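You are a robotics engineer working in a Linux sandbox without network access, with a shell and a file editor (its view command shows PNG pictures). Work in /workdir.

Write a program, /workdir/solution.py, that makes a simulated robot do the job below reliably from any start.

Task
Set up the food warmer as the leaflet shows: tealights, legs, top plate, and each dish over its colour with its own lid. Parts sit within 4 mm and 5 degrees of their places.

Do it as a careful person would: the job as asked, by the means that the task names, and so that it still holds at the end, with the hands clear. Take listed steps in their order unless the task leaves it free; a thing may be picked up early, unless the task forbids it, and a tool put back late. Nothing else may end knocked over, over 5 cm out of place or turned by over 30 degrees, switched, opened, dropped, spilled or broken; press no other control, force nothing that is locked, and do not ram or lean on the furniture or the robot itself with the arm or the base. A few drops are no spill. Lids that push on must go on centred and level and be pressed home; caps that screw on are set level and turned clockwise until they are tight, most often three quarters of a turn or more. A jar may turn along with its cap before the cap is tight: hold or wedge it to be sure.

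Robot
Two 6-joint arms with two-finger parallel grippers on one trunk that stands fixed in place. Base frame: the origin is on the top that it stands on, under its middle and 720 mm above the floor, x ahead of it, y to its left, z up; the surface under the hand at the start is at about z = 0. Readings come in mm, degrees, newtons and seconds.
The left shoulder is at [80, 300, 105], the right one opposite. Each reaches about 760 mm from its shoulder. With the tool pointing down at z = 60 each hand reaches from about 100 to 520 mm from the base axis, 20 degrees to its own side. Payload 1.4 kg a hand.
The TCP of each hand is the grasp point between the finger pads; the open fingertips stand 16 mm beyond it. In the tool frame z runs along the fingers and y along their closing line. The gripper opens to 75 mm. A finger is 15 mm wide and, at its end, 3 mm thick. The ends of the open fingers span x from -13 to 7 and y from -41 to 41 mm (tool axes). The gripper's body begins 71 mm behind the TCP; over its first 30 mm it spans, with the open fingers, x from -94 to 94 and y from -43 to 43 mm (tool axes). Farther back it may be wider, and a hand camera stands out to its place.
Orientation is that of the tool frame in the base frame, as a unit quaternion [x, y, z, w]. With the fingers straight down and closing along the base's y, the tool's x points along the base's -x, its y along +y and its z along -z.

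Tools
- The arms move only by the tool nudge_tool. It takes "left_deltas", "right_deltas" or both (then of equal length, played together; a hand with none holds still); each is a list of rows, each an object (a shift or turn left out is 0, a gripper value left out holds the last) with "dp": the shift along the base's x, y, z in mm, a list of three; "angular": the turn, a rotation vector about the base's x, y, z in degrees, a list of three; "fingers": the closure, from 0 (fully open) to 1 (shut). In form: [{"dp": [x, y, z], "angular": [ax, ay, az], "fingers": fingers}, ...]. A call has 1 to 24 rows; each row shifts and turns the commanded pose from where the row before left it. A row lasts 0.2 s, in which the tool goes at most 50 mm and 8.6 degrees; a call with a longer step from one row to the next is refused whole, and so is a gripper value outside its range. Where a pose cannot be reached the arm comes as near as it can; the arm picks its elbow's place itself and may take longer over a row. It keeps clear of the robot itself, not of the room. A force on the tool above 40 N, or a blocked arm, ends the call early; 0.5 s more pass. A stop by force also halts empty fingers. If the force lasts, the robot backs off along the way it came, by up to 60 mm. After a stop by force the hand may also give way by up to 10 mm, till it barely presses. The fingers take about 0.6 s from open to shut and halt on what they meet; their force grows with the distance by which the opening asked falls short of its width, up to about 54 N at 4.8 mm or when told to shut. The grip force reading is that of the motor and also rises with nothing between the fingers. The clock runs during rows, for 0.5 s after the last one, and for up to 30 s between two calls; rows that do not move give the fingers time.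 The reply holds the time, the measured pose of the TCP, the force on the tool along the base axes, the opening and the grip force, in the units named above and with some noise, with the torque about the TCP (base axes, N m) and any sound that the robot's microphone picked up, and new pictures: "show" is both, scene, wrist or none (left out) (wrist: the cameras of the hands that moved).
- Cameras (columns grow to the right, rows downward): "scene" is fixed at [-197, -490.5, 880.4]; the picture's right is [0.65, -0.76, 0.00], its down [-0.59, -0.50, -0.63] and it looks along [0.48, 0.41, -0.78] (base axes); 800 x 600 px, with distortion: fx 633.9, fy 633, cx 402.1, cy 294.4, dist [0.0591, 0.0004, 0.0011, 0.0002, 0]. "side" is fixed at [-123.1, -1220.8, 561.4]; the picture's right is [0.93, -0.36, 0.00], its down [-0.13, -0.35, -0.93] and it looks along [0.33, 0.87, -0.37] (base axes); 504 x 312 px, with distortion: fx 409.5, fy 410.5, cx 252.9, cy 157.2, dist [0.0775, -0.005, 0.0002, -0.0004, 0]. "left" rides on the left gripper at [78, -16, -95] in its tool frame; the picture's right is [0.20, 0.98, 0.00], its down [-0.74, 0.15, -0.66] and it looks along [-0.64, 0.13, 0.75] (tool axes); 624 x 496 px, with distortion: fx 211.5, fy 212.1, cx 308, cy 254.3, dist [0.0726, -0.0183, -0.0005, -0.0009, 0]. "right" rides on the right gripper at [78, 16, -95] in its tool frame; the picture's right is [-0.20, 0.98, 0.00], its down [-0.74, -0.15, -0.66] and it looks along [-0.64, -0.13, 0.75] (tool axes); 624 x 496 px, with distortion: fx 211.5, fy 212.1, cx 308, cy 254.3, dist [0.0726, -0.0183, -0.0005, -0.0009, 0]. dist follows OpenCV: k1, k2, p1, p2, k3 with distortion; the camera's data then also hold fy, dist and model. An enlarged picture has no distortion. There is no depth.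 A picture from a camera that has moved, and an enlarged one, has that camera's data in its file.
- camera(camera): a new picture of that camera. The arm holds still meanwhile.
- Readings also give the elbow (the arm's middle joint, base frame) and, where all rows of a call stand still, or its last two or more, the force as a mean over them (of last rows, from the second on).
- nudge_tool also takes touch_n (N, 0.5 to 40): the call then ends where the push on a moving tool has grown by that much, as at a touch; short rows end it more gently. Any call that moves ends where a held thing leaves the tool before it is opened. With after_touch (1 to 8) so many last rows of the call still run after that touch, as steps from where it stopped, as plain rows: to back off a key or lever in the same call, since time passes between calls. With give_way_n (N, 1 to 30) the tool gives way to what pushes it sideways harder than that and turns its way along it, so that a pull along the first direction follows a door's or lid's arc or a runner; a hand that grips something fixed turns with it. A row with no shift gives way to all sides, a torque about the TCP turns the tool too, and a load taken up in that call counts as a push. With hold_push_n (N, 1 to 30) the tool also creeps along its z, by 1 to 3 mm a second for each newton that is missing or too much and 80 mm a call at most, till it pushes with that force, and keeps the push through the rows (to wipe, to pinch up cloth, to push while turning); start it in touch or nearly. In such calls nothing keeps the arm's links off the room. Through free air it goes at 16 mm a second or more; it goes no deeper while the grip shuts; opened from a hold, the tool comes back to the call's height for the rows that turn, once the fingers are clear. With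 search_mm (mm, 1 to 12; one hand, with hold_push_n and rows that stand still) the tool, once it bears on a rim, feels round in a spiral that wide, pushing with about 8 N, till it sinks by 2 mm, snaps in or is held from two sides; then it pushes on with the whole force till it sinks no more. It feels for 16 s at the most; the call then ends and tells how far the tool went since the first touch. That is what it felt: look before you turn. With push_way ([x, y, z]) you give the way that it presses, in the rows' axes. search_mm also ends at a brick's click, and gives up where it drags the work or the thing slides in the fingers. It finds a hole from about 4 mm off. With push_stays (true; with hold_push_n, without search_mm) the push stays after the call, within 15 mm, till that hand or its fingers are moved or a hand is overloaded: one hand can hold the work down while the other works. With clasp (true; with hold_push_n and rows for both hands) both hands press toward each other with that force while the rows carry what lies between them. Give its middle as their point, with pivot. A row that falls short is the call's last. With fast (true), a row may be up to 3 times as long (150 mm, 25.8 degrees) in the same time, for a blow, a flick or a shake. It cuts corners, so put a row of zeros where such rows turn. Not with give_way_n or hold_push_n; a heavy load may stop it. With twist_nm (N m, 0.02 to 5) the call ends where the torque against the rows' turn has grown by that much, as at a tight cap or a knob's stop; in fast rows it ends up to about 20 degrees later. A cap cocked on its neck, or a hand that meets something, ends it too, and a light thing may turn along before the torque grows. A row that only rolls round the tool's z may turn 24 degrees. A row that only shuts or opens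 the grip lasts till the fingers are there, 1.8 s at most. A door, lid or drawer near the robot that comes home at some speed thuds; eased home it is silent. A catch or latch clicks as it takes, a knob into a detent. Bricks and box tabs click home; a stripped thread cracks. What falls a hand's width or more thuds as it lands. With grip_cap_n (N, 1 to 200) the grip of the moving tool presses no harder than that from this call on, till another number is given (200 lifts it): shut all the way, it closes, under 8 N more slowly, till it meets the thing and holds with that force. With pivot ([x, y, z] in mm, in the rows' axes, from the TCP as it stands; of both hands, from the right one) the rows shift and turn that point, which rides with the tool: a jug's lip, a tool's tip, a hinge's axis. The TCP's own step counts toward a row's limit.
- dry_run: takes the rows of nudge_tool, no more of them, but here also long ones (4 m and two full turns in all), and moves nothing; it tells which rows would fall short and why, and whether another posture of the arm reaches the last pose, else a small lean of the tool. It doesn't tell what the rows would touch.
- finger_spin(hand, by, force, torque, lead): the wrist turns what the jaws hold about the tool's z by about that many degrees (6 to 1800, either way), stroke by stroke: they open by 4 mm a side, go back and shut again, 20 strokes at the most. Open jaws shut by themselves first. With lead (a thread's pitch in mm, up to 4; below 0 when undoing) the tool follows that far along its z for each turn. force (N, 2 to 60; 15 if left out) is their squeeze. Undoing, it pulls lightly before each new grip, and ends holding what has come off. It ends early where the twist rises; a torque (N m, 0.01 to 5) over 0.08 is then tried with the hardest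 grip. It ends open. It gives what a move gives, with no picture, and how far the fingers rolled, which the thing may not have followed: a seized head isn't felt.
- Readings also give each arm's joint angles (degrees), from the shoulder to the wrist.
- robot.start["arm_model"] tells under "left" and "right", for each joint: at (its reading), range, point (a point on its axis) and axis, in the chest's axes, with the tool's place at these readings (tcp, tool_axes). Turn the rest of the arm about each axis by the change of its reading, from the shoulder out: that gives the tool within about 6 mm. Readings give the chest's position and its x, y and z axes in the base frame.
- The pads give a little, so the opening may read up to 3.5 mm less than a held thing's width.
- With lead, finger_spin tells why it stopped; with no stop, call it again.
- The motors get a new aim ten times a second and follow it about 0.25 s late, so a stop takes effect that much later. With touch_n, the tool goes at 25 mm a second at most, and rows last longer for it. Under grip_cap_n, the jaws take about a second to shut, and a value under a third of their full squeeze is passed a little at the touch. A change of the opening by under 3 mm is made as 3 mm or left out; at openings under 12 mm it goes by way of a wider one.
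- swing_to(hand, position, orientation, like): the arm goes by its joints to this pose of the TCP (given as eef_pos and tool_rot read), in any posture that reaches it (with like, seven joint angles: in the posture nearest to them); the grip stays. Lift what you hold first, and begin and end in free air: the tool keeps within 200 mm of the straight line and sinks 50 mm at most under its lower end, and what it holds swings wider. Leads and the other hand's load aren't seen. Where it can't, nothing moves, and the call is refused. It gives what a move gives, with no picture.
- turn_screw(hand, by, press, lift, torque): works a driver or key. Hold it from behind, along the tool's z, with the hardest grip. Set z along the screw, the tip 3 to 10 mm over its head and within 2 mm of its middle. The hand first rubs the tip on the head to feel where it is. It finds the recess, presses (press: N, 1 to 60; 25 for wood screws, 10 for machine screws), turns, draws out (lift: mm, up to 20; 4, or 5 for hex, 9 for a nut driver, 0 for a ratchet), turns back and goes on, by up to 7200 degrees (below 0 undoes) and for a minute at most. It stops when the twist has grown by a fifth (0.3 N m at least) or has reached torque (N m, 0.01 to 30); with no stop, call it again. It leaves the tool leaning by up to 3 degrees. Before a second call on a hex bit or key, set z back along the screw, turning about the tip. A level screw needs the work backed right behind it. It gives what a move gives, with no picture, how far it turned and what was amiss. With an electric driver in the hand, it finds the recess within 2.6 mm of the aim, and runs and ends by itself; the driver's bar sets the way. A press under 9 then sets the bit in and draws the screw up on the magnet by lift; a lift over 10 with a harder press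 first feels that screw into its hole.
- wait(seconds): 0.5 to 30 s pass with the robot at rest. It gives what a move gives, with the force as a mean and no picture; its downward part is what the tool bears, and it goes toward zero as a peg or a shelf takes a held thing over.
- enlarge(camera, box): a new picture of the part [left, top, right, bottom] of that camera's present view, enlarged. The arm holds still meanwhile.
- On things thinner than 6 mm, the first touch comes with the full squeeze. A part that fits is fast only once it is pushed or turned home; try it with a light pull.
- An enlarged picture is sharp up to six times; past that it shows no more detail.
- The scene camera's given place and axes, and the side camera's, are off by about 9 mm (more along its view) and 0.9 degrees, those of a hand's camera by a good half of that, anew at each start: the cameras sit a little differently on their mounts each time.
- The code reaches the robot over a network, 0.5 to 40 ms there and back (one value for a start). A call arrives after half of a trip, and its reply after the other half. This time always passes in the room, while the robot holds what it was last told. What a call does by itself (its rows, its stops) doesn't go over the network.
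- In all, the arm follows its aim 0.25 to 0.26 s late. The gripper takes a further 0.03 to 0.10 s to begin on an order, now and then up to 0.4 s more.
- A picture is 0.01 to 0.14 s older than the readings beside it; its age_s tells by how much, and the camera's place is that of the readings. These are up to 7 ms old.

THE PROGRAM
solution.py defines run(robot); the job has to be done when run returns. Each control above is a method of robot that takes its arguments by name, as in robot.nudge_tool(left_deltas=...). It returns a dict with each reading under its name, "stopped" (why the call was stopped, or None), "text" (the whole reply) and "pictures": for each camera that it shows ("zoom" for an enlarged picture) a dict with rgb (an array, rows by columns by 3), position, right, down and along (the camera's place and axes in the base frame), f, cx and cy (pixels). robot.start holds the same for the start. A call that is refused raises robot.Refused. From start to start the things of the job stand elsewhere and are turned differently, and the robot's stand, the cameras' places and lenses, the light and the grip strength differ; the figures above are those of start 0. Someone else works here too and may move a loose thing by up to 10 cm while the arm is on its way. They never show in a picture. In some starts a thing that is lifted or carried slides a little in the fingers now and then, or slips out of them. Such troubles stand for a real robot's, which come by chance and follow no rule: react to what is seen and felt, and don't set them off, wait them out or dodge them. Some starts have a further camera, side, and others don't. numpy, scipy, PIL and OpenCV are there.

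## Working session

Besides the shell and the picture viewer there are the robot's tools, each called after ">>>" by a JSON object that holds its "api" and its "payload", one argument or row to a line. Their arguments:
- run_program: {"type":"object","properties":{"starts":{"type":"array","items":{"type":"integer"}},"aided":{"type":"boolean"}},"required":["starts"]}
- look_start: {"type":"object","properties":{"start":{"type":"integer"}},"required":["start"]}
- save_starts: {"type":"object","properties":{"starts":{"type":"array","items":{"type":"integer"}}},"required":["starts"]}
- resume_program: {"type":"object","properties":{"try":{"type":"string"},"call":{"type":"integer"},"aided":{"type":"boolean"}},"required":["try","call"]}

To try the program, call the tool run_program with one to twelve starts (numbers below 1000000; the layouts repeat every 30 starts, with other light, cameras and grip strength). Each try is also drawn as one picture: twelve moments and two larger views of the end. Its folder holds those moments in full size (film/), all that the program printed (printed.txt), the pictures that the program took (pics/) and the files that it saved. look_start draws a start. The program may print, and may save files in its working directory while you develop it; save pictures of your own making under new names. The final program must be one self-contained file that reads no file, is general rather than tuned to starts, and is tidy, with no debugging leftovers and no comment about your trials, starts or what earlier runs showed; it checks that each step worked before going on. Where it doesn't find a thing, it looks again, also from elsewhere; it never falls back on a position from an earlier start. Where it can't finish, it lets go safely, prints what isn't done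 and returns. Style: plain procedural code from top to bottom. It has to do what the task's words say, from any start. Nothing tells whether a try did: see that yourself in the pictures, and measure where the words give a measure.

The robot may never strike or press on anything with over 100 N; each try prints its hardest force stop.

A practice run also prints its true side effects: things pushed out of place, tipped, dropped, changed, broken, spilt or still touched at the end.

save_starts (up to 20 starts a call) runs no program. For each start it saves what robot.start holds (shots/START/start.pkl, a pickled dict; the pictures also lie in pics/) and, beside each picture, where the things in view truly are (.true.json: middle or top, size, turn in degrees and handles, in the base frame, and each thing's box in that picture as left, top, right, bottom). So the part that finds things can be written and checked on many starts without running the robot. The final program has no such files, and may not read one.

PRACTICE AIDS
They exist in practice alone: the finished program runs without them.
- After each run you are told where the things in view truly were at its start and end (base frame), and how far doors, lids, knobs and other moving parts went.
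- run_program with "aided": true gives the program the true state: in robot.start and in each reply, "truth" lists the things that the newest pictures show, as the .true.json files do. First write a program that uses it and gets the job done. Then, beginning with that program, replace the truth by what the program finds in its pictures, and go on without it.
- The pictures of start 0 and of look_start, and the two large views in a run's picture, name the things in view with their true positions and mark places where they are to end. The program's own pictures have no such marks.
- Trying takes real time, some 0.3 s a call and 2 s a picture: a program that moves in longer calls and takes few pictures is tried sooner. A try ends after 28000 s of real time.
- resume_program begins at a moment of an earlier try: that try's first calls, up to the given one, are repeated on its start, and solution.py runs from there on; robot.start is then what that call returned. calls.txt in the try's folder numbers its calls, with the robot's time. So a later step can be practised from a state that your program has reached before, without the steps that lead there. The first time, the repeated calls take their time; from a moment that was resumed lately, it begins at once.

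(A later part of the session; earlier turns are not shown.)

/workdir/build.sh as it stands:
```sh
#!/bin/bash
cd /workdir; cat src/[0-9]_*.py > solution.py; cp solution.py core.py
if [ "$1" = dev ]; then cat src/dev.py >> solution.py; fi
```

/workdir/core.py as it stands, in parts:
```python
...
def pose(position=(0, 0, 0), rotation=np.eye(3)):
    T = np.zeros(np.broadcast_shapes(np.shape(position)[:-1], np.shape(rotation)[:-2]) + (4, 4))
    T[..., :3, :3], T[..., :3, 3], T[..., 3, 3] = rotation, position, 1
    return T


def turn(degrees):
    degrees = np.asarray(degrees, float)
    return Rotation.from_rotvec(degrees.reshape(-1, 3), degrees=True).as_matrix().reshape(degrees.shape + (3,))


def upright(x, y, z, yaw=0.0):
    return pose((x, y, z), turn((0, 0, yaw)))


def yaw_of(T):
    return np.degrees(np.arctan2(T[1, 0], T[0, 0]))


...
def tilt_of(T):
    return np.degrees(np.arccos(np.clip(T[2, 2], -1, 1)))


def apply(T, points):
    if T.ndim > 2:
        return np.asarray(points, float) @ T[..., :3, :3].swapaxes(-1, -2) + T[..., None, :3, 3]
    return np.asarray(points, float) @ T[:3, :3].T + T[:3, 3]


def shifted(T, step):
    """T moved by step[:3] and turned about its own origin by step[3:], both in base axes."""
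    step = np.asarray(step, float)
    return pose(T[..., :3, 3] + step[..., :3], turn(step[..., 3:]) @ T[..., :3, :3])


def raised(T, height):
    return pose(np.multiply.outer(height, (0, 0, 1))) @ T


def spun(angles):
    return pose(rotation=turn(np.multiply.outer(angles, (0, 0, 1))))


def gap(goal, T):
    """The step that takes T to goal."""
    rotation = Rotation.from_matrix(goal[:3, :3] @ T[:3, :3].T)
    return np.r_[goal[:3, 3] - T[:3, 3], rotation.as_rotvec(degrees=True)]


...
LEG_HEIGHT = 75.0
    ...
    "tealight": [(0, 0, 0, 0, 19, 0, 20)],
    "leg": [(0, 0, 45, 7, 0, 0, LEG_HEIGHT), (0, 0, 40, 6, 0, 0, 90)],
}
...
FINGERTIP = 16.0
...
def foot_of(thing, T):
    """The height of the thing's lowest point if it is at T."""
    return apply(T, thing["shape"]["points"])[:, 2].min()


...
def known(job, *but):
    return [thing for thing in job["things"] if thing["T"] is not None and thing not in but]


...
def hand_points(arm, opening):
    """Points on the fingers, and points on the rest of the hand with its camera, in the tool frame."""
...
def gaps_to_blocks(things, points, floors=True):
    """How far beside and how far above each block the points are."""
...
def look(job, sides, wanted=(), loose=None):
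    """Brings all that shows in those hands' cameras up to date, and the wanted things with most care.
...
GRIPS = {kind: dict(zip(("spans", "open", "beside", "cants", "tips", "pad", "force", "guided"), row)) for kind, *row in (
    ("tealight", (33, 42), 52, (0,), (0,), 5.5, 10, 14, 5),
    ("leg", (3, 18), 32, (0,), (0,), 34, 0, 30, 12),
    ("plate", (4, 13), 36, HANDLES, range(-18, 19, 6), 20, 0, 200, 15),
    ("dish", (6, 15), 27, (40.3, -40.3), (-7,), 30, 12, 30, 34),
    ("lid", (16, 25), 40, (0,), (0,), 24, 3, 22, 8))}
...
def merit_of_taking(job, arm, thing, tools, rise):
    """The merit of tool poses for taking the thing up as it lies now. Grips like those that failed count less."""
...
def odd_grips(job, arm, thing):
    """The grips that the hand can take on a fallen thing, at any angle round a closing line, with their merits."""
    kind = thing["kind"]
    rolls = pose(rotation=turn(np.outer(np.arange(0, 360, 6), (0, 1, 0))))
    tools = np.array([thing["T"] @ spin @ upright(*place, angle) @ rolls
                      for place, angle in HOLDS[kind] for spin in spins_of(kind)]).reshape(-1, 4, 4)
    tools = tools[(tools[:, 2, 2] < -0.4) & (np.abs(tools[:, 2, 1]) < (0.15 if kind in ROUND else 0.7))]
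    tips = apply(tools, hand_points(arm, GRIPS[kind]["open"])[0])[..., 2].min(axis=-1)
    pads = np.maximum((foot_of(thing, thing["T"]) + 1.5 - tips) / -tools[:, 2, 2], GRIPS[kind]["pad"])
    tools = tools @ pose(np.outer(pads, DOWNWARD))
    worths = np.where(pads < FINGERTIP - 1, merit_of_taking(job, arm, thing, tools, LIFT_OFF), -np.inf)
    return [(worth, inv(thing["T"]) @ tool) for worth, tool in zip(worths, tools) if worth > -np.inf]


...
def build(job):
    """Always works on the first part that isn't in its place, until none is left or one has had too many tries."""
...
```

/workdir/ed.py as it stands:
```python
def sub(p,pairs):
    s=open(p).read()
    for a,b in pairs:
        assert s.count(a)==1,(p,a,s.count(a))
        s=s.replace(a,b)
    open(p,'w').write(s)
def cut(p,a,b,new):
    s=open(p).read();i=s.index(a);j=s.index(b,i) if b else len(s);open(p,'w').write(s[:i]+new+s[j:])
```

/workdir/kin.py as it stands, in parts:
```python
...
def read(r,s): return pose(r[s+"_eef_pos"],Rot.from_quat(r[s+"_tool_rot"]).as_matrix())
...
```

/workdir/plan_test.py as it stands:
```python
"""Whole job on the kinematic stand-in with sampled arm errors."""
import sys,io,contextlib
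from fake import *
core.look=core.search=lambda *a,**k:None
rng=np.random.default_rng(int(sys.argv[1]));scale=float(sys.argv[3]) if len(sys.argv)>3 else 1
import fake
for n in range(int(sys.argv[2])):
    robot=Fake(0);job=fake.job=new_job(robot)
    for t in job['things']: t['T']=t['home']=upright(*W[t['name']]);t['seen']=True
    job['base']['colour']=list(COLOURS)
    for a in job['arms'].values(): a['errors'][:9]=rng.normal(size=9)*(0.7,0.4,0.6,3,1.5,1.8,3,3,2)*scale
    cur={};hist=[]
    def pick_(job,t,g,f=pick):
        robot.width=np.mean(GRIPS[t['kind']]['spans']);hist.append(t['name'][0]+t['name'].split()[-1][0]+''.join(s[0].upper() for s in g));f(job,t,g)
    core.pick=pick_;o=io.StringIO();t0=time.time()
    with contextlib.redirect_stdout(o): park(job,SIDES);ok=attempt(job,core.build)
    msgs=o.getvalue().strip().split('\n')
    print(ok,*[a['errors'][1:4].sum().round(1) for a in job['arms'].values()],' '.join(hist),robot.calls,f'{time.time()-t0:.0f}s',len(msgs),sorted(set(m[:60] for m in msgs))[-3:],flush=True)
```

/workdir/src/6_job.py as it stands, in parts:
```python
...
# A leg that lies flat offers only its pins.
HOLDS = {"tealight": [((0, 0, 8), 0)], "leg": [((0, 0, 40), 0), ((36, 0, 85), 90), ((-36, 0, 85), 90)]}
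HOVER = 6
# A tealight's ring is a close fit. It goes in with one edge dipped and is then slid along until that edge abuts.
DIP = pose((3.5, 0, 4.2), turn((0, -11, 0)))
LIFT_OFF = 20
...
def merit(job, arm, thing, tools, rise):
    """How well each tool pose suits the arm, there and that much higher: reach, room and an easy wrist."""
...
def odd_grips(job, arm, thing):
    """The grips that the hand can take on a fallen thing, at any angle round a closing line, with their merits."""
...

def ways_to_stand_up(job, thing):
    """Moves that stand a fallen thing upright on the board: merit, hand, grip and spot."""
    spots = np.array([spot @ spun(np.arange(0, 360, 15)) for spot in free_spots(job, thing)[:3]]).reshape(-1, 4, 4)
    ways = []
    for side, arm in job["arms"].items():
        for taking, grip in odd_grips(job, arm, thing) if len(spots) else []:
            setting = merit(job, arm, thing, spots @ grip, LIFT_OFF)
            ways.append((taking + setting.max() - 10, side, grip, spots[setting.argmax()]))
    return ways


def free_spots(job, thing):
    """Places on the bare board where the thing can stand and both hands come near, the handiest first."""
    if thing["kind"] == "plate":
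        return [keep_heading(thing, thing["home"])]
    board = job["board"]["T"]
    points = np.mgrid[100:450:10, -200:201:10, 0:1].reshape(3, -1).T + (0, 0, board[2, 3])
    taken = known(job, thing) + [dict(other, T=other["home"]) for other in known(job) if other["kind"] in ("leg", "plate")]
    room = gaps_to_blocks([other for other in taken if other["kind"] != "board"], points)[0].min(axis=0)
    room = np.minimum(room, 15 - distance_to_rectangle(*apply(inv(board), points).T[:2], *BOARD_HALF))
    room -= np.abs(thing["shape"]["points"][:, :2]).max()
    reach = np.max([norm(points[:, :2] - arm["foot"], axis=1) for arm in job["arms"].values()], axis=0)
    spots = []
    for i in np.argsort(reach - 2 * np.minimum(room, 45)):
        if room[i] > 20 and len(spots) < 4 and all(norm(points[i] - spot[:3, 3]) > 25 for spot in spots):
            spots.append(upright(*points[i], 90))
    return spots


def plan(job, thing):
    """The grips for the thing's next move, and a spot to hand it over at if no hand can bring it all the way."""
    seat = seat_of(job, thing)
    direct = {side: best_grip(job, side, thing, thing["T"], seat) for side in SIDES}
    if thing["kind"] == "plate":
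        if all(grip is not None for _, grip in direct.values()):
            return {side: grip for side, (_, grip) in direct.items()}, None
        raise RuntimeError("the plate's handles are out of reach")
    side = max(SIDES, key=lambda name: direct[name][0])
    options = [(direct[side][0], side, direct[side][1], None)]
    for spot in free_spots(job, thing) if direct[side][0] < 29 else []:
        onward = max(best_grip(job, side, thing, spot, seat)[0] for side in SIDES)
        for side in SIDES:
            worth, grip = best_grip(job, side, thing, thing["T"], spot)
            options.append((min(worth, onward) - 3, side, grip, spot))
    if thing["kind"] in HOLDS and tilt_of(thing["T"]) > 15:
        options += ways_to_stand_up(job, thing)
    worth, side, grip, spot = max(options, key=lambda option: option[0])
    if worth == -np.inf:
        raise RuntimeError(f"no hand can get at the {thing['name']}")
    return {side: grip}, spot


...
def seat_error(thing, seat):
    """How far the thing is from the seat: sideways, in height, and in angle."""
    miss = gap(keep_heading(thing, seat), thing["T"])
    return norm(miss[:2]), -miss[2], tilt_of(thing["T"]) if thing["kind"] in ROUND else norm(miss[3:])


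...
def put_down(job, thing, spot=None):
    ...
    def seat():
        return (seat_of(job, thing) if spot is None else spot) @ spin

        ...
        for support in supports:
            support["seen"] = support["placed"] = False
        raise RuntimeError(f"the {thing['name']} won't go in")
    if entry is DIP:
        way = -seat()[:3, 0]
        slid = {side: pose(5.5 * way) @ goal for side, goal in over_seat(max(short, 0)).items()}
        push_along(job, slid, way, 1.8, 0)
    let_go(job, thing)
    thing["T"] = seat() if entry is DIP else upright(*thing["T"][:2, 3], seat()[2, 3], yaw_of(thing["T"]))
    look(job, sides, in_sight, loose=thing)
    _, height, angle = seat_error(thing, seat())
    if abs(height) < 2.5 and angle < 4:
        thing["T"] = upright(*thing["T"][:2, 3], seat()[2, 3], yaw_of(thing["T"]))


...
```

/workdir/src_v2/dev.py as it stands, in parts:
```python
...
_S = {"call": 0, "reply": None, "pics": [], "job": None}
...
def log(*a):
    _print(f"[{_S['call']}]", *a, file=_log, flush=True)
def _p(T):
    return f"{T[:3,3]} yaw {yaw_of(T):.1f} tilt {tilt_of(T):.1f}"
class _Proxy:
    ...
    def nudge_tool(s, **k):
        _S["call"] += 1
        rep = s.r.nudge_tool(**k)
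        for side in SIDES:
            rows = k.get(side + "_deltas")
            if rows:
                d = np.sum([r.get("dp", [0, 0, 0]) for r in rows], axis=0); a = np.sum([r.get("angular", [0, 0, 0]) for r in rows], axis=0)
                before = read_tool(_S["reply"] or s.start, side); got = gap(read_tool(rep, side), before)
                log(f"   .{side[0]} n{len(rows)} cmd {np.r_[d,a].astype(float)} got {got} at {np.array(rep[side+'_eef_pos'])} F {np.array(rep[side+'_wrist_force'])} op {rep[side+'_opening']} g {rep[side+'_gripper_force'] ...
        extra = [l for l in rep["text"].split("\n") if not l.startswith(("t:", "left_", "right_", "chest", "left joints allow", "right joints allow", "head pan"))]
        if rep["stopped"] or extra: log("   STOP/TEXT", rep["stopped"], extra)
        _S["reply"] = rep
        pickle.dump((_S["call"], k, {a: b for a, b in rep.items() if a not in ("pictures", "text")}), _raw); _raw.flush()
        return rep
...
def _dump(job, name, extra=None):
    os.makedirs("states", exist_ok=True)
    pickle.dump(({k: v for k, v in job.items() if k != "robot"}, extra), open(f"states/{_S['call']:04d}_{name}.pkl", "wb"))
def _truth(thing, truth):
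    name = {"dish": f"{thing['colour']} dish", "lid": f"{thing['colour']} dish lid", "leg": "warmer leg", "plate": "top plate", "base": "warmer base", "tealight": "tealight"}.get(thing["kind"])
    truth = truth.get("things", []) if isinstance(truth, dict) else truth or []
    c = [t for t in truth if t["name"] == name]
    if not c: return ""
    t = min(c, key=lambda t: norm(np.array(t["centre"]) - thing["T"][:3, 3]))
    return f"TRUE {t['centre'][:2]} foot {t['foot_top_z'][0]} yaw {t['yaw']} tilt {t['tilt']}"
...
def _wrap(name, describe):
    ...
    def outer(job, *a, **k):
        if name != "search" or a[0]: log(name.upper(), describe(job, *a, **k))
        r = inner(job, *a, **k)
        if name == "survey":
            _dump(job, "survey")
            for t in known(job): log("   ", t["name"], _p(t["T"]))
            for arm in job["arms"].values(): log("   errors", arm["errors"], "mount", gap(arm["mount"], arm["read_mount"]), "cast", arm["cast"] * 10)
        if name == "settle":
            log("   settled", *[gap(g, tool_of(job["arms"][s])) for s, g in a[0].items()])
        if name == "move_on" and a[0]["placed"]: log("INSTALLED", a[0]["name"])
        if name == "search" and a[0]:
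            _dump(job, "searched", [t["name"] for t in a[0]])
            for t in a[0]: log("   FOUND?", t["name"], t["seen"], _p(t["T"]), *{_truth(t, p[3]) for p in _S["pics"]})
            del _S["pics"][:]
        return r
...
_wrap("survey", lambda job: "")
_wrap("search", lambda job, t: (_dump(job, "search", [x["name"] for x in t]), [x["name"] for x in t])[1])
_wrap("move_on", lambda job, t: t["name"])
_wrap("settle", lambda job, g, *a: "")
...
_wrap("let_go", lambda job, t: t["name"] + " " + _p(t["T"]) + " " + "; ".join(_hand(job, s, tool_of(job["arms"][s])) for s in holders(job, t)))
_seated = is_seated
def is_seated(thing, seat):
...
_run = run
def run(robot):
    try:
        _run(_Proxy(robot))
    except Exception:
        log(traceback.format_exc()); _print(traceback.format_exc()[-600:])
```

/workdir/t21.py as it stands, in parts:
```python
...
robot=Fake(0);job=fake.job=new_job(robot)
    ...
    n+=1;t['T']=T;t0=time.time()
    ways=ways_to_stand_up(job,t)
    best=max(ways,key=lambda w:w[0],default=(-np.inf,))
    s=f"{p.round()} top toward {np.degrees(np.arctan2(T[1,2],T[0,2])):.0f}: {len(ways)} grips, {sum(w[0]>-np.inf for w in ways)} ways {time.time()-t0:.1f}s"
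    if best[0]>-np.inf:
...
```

```bash
cd /workdir && python3 - <<'E'
from ed import *
sub('src/6_job.py',[
('''HOLDS = {"tealight": [((0, 0, 8), 0)], "leg": [((0, 0, 40), 0), ((36, 0, 85), 90), ((-36, 0, 85), 90)]}''',
'''HOLDS = {"tealight": [((0, 0, 8), 0)],
         "leg": [((25, 0, 55), 0), ((-25, 0, 55), 0), ((36, 0, 85), 90), ((-36, 0, 85), 90)]}'''),
('''        options += ways_to_stand_up(job, thing)
''','''        options.append(way_to_stand_up(job, thing))
'''),
('''    thing["T"] = seat() if entry is DIP else upright(*thing["T"][:2, 3], seat()[2, 3], yaw_of(thing["T"]))
    look(job, sides, in_sight, loose=thing)
    _, height, angle = seat_error(thing, seat())
    if abs(height) < 2.5 and angle < 4:
''','''    thing["T"] = shifted(seat(), gap(thing["T"], seat()) * (1, 1, 0, 0, 0, 1) * (entry is not DIP))
    look(job, sides, in_sight, loose=thing)
    if abs(thing["T"][2, 3] - seat()[2, 3]) < 2.5 and tilt_of(thing["T"]) < 4:
'''),
])
cut('src/6_job.py','def ways_to_stand_up','def free_spots','''def best_odd_move(job, thing, goals):
    """The best way to bring a fallen thing into one of these poses: merit, hand, grip and pose."""
    best = (-np.inf, None, None, None)
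    for side, arm in job["arms"].items():
        for taking, grip in odd_grips(job, arm, thing) if len(goals) else []:
            setting = merit(job, arm, thing, np.array(goals) @ grip, LIFT_OFF)
            if taking + setting.max() - 10 > best[0]:
                best = (taking + setting.max() - 10, side, grip, goals[setting.argmax()])
    return best


def way_to_stand_up(job, thing):
    """A move that stands a fallen thing upright on the board, or else lays it so that the next move can."""
    goals = [T for spot in free_spots(job, thing)[:3] for T in spot @ spun(np.arange(0, 360, 15))]
    move = best_odd_move(job, thing, goals)
    if move[0] > 5:
        return move
    fallen, halfway = thing["T"], []
    lying = pose(rotation=turn((90, 0, 0) if abs(fallen[2, 1]) > abs(fallen[2, 0]) else (0, 90, 0)))
    lying = raised(lying @ pose(-thing["shape"]["middle"]), -foot_of(thing, lying @ pose(-thing["shape"]["middle"])))
    for T in goals[:48:2]:
        thing["T"] = T @ lying
        halfway += [thing["T"]] * int(best_odd_move(job, thing, goals)[0] > 10)
    thing["T"] = fallen
    return max(move, best_odd_move(job, thing, halfway + [T @ spun(180) for T in halfway]), key=lambda way: way[0])


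''')
E
./build.sh; python3 - <<'E'
s=open('t21.py').read()
s=s.replace("ways=ways_to_stand_up(job,t)\n    best=max(ways,key=lambda w:w[0],default=(-np.inf,))","best=way_to_stand_up(job,t)").replace("{len(ways)} grips, {sum(w[0]>-np.inf for w in ways)} ways ","{'' if best[1] is None else 'UP' if tilt_of(best[3])<5 else 'HALF'} ")
open('t21.py','w').write(s)
E
export OMP_NUM_THREADS=1; python3 t21.py flat 0 24 > tmp/a.txt & (python3 t21.py end 0 10; python3 t21.py side 0 2) > tmp/b.txt; wait; cat tmp/a.txt tmp/b.txt | cut -c1-200
```

```text
[320.  93.] top toward -176: UP 0.2s 16 | left at [274.5  54.2  25.8] lean 36 roll 53 spare 16.4 -> left at [252.7  95.8 100.8] lean 54 roll -103 spare 13.1
[323.  56.] top toward 130: UP 0.2s 16 | left at [321.4 113.6  26.4] lean 24 roll -15 spare 17.7 -> left at [218.3  22.3  98.1] lean 66 roll -105 spare 15.1
[246.  94.] top toward 115: HALF 4.4s 27 | left at [197.3 113.7  26.2] lean 12 roll -12 spare 22.9 -> left at [199.9  74.7  26.2] lean 12 roll -2 spare 22.5
[356.  86.] top toward -59: UP 0.1s 15 | right at [348.6  27.5  26.2] lean 30 roll 72 spare 23.8 -> right at [199.9  28.1  99.5] lean 60 roll 98 spare 12.1
[372.  96.] top toward 146: UP 0.1s 16 | left at [314.3  91.3  26.4] lean 24 roll 6 spare 17.5 -> left at [252.1  95.5  98.1] lean 66 roll -103 spare 14.8
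[208.  88.] top toward 180: UP 0.2s 17 | right at [163.1 124.1  26.2] lean 24 roll 104 spare 23.7 -> right at [258.3  23.2  98. ] lean 66 roll -28 spare 8.8
[254.  66.] top toward 0: UP 0.2s 23 | left at [299.2 102.4  26.2] lean 24 roll 40 spare 12.1 -> left at [238.8  96.   98. ] lean 66 roll 49 spare 8.8
[364. 293.] top toward 163:  4.5s
[276.  85.] top toward -121: UP 0.2s 19 | right at [221.4  64.1  26.2] lean 30 roll -7 spare 23.2 -> right at [229.9  28.1  99.5] lean 60 roll 102 spare 14.9
[358. 119.] top toward 105: HALF 4.3s 22 | left at [313.6 145.8  26.2] lean 12 roll -44 spare 23.5 -> left at [199.9  74.7  26.2] lean 12 roll -2 spare 22.6
[248.  99.] top toward 10: UP 0.1s 22 | left at [298.8  71.   26.2] lean 24 roll 53 spare 12.7 -> left at [259.8  38.1  98. ] lean 66 roll 38 spare 8.2
[347.  86.] top toward -53: UP 0.2s 14 | right at [346.2  27.3  26.2] lean 30 roll 78 spare 22.4 -> right at [229.9  28.1  99.5] lean 60 roll 102 spare 13.1
[192.  64.] top toward -127: UP 0.1s 22 | left at [135.8  49.4  26.2] lean 24 roll -54 spare 20.4 -> left at [229.8  28.1  98. ] lean 66 roll 43 spare 8.2
[390.  94.] top toward 7: HALF 4.6s 27 | left at [423.5 134.2  26.3] lean 12 roll 32 spare 26.0 -> left at [270.1  45.3  26.3] lean 12 roll -10 spare 25.3
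[185.  30.] top toward -173: UP 0.3s 16 | left at [136.1  60.5  26.2] lean 24 roll -100 spare 14.5 -> left at [229.8  28.1  98. ] lean 66 roll 43 spare 8.8
[396. 112.] top toward -141: UP 0.2s 19 | right at [337.2 110.7  26.2] lean 30 roll -17 spare 22.8 -> right at [229.9  28.1  99.5] lean 60 roll 102 spare 13.1
[437.  71.] top toward 43: HALF 4.4s 25 | right at [436.8 120.7  26.2] lean 30 roll -5 spare 8.4 -> right at [205.7 107.2  26.2] lean 30 roll -10 spare 27.6
[301.  62.] top toward 152: UP 0.3s 19 | right at [244.1  51.3  26.2] lean 24 roll 90 spare 24.1 -> right at [213.2  68.3  98. ] lean 66 roll -7 spare 8.2
[253.  59.] top toward -155: UP 0.2s 17 | right at [195.8  71.   26.2] lean 30 roll -44 spare 26.5 -> right at [229.9  28.1  99.5] lean 60 roll 102 spare 15.9
[228.  79.] top toward -152: UP 0.3s 18 | left at [171.4  89.8  26.2] lean 24 roll -90 spare 15.5 -> left at [229.8  28.1  98. ] lean 66 roll 43 spare 8.5
[446. 205.] top toward 88: HALF 4.4s 20 | left at [483.6 243.2  26. ] lean 6 roll -84 spare 18.6 -> left at [231.7 111.8  26. ] lean 6 roll -12 spare 23.7
[313.  90.] top toward 116: UP 0.1s 13 | left at [260.6 116.1  26.2] lean 30 roll -21 spare 9.8 -> left at [252.3  95.6  99.5] lean 60 roll -103 spare 12.4
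[441.  74.] top toward -153: UP 0.1s 19 | right at [382.9  84.9  26.2] lean 30 roll -23 spare 21.3 -> right at [199.9  28.1  99.5] lean 60 roll 98 spare 15.5
[436. 201.] top toward 180: HALF 4.2s 22 | left at [397.1 165.5  26. ] lean 6 roll 21 spare 19.3 -> left at [199.3  75.8  26. ] lean 6 roll -2 spare 25.2
[445. 202.] top toward 153: UP 0.1s 19 | left at [435.8 206.3  78. ] lean 48 roll -13 spare 15.9 -> left at [198.3  47.5  63. ] lean 42 roll -89 spare 19.1
[412.  26.] top toward 174: UP 0.2s 21 | left at [401.5  26.6  78. ] lean 54 roll 33 spare 20.6 -> left at [232.3  42.3  63. ] lean 36 roll -79 spare 12.6
[320.  93.] top toward -86: UP 0.2s 19 | right at [320.7  83.1  78. ] lean 48 roll 38 spare 29.0 -> right at [241.7  47.5  63. ] lean 42 roll -92 spare 16.5
[323.  56.] top toward -140: UP 0.4s 20 | right at [315.   49.2  78. ] lean 48 roll -14 spare 21.9 -> right at [241.7  47.5  63. ] lean 42 roll -92 spare 14.2
[246.  94.] top toward -155: UP 0.3s 19 | right at [236.5  90.   78. ] lean 54 roll -41 spare 21.4 -> right at [195.9  66.5  63. ] lean 36 roll 95 spare 20.9
[356.  86.] top toward 31: HALF 7.8s 28 | right at [364.7  91.2  28. ] lean 24 roll -22 spare 18.6 -> right at [255.1  68.8  28. ] lean 24 roll -2 spare 28.4
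[372.  96.] top toward -124: UP 0.4s 20 | left at [366.3  87.8  78. ] lean 42 roll -89 spare 12.3 -> left at [255.9  76.5  63. ] lean 48 roll 34 spare 8.1
[208.  88.] top toward -90: UP 0.2s 19 | right at [208.3  77.9  78. ] lean 48 roll 21 spare 17.5 -> right at [241.7  47.5  63. ] lean 42 roll -92 spare 12.0
[194. 134.] top toward -50: UP 0.1s 18 | right at [201.  126.6  78. ] lean 54 roll 58 spare 29.7 -> right at [195.9  66.5  63. ] lean 36 roll 95 spare 22.2
[253.  45.] top toward 128: UP 0.2s 18 | left at [246.5  53.2  78. ] lean 48 roll 1 spare 7.0 -> left at [198.3  47.5  63. ] lean 42 roll -89 spare 14.1
[270.  30.] top toward 26:  11.0s
[245.  10.] top toward 69:  11.0s
```

```bash
cd /workdir && python3 - <<'E'
from ed import *
sub('src/1_models.py',[('''[(0, 0, 45, 7, 0, 0, LEG_HEIGHT), (0, 0, 40, 6, 0, 0, 90)],''','''[(0, 0, 45, 7, 0, 0, LEG_HEIGHT)] + [(x, 0, 0, 0, 5, 0, 90) for x in (-36, 36)],''')])
sub('src/6_job.py',[
('''    tips = apply(tools, hand_points(arm, GRIPS[kind]["open"])[0])[..., 2].min(axis=-1)
''','''    hand = np.vstack(hand_points(arm, GRIPS[kind]["open"]))
    tips = apply(tools, hand)[..., 2].min(axis=-1)
'''),
('''    worths = np.where(pads < FINGERTIP - 1, merit_of_taking(job, arm, thing, tools, LIFT_OFF), -np.inf)
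    return [(worth, inv(thing["T"]) @ tool) for worth, tool in zip(worths, tools) if worth > -np.inf]
''','''    grips = inv(thing["T"]) @ tools
    apart = np.maximum(*gaps_to_blocks([dict(thing, T=np.eye(4))], apply(grips, hand))).min(axis=(0, 2))
    worths = merit_of_taking(job, arm, thing, tools, LIFT_OFF)
    return [(worths[i], grips[i]) for i in np.flatnonzero((worths > -np.inf) & (pads < FINGERTIP - 1) & (apart > 0.5))]
'''),
])
sub('src/dev.py',[
('''        _S["call"] += 1
        rep = s.r.nudge_tool(**k)
''','''        fault = _S.get("fault")
        if fault and fault["side"] + "_deltas" in k:
            n = len(k[fault["side"] + "_deltas"])
            if fault["row"] < n - 1:
                _S["fault"] = None; r = fault["row"]
                k = {a: [dict(x) for x in b[:min(r + 3, n)]] for a, b in k.items()}
                k[fault["side"] + "_deltas"][r]["fingers"] = fault["open"]
                log("INJECT", fault); _FAULTS[fault["kind"]] -= 1
                s.nudge_tool(**k)
                rep = s.nudge_tool(**{fault["side"] + "_deltas": [{}, {}, {"fingers": 1}, {}, {}]})
                return dict(rep, stopped="injected")
            fault["row"] = max(fault["row"] - n, 0)
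        _S["call"] += 1
        rep = s.r.nudge_tool(**k)
'''),
('''_wrap("search", lambda job, t: (_dump(job, "search", [x["name"] for x in t]), [x["name"] for x in t])[1])
''','''def _lost(job):
    _S["lost"] = [x["name"] for x in known(job) if not x["seen"]]; _dump(job, "search", _S["lost"]); _S["before"] = {x["name"]: x["T"] for x in known(job)}
    return _S["lost"]
_wrap("search", _lost)
_wrap("regain", lambda job, t: "")
_wrap("lay_down", lambda job, t, spot=None: t["name"])
_travel = travel
def travel(job, goals, **k):
    sides = [s for s in goals if job["arms"][s]["held"]]
    if sides and "rng" in _S:
        t = job["arms"][sides[0]]["held"]; rng = _S["rng"]
        if _FAULTS.get(t["kind"], 0) > 0 and rng.random() < _CHANCE[t["kind"]]:
            _S["fault"] = {"kind": t["kind"], "side": sides[rng.integers(len(sides))], "row": int(rng.integers(0, 12 if t["kind"] == "plate" else 26)),
                           "open": 1 - (GRIPS[t["kind"]]["open"] - 4) / 75}
    try: return _travel(job, goals, **k)
    finally: _S["fault"] = None
_FAULTS = {}
_CHANCE = {"tealight": 0.7, "leg": 0.7, "plate": 0.9, "dish": 0.6, "lid": 0.8}
'''),
('''        if name != "search" or a[0]: log(name.upper(), describe(job, *a, **k))
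''','''        log(name.upper(), describe(job, *a, **k))
'''),
('''        if name == "search" and a[0]:
            _dump(job, "searched", [t["name"] for t in a[0]])
            for t in a[0]: log("   FOUND?", t["name"], t["seen"], _p(t["T"]), *{_truth(t, p[3]) for p in _S["pics"]})
''','''        if name == "search":
            _dump(job, "searched", _S["lost"])
            for t in known(job):
                if t["name"] in _S["lost"] or t["T"] is not _S["before"][t["name"]]: log("   FOUND?", t["name"], t["seen"], _p(t["T"]), *{_truth(t, p[3]) for p in _S["pics"]})
            pickle.dump([p[3] for p in _S["pics"]], open(f"states/{_S['call']:04d}_truth.pk", "wb"))
'''),
('''    try:
        _run(_Proxy(robot))''','''    try:
        _S["rng"] = np.random.default_rng(int(robot.start["pictures"]["left"]["rgb"].sum()) + 1)
        _run(_Proxy(robot))'''),
('''_seated = is_seated''','''_attempt = attempt
def attempt(job, step, *a):
    def traced(job, *a):
        try: step(job, *a)
        except ValueError: log(traceback.format_exc()); raise
    return _attempt(job, traced, *a)
_seated = is_seated'''),
])
E
cat > build.sh <<'E'
#!/bin/bash
# build.sh [dev [faults-dict]]
cd /workdir; cat src/[0-9]_*.py > solution.py; cp solution.py core.py
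if [ "$1" = dev ]; then cat src/dev.py >> solution.py; if [ -n "$2" ]; then echo "_FAULTS.update($2)" >> solution.py; fi; fi
E
./build.sh dev 'tealight=3, leg=1, plate=1, dish=2, lid=2'; export OMP_NUM_THREADS=1; python3 t21.py flat 0 24 | cut -c1-60 > tmp/a.txt & (python3 t21.py end 0 10| cut -c1-60; python3 plan_test.py 2 1) > tmp/b.txt; wait; paste -sd';' tmp/a.txt tmp/b.txt | sed 's/top toward//g; s/ at \[[^;]*//g'; python3 -m pyflakes solution.py 2>&1 | head
```

```text
[320.  93.]  -176: UP 0.1s 16 | left;[323.  56.]  130: HALF 2.7s 24 | right;[246.  94.]  115: HALF 2.6s 19 | right;[356.  86.]  -59: UP 0.1s 15 | right;[372.  96.]  146: HALF 2.6s 21 | right;[208.  88.]  180: UP 0.1s 17 | right;[254.  66.]  0: UP 0.1s 23 | left;[364. 293.]  163:  2.7s;[276.  85.]  -121: UP 0.1s 19 | right;[358. 119.]  105:  2.6s;[248.  99.]  10: UP 0.1s 22 | left;[347.  86.]  -53: UP 0.1s 14 | right;[192.  64.]  -127: UP 0.1s 22 | left;[390.  94.]  7: HALF 2.7s 27 | left;[185.  30.]  -173: UP 0.2s 16 | left;[396. 112.]  -141: UP 0.1s 19 | right;[437.  71.]  43: HALF 2.6s 24 | left;[301.  62.]  152: UP 0.1s 19 | right;[253.  59.]  -155: UP 0.1s 17 | right;[228.  79.]  -152: UP 0.2s 18 | left;[446. 205.]  88: HALF 2.6s 17 | left;[313.  90.]  116: UP 0.1s 13 | left;[441.  74.]  -153: UP 0.1s 19 | right;[436. 201.]  180:  2.6s
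[445. 202.]  153: UP 0.1s 19 | left;[412.  26.]  174: UP 0.2s 21 | left;[320.  93.]  -86: UP 0.1s 19 | right;[323.  56.]  -140: UP 0.3s 20 | right;[246.  94.]  -155: UP 0.2s 19 | right;[356.  86.]  31: HALF 4.9s 28 | right;[372.  96.]  -124: UP 0.3s 20 | left;[208.  88.]  -90: UP 0.1s 19 | right;[194. 134.]  -50: UP 0.1s 18 | right;[253.  45.]  128: UP 0.1s 18 | left;True -7.8 -0.8 t1L t1R t2L t2R t3L l1L l1R l2L l2R ppLR rdR ydL ydR gdL gdR rlR ylR glR 390 35s 1 ['']
python3.13: No module named pyflakes
```

```bash
cd /workdir; ls; wc -l src/*; cat build.sh
```

```text
ba.pkl
build.sh
collect_body.py
core.py
crops.py
dv.py
ed.py
fake.py
geo.py
jl.py
kin.py
lg.sh
lk.py
mounts.pkl
par.sh
pics
plan_test.py
plot.py
runs
shots
sid.py
solution.py
src
src_v1
src_v2
start0
sup.py
sv.py
sv2.py
t1.py
t10.py
t11.py
t12.py
t13.py
t14.py
t15.py
t16.py
t17.py
t18.py
t19.py
t2.py
t20.py
t21.py
t3.py
t4.py
t5.py
t6.py
t7.py
t8.py
t9.py
tmp
vis.py
  249 src/1_models.py
  407 src/2_vision.py
  138 src/3_arms.py
  283 src/4_motion.py
  195 src/5_look.py
  465 src/6_job.py
  164 src/dev.py
 1901 total
#!/bin/bash
# build.sh [dev [faults-dict]]
cd /workdir; cat src/[0-9]_*.py > solution.py; cp solution.py core.py
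if [ "$1" = dev ]; then cat src/dev.py >> solution.py; if [ -n "$2" ]; then echo "_FAULTS.update($2)" >> solution.py; fi; fi
```

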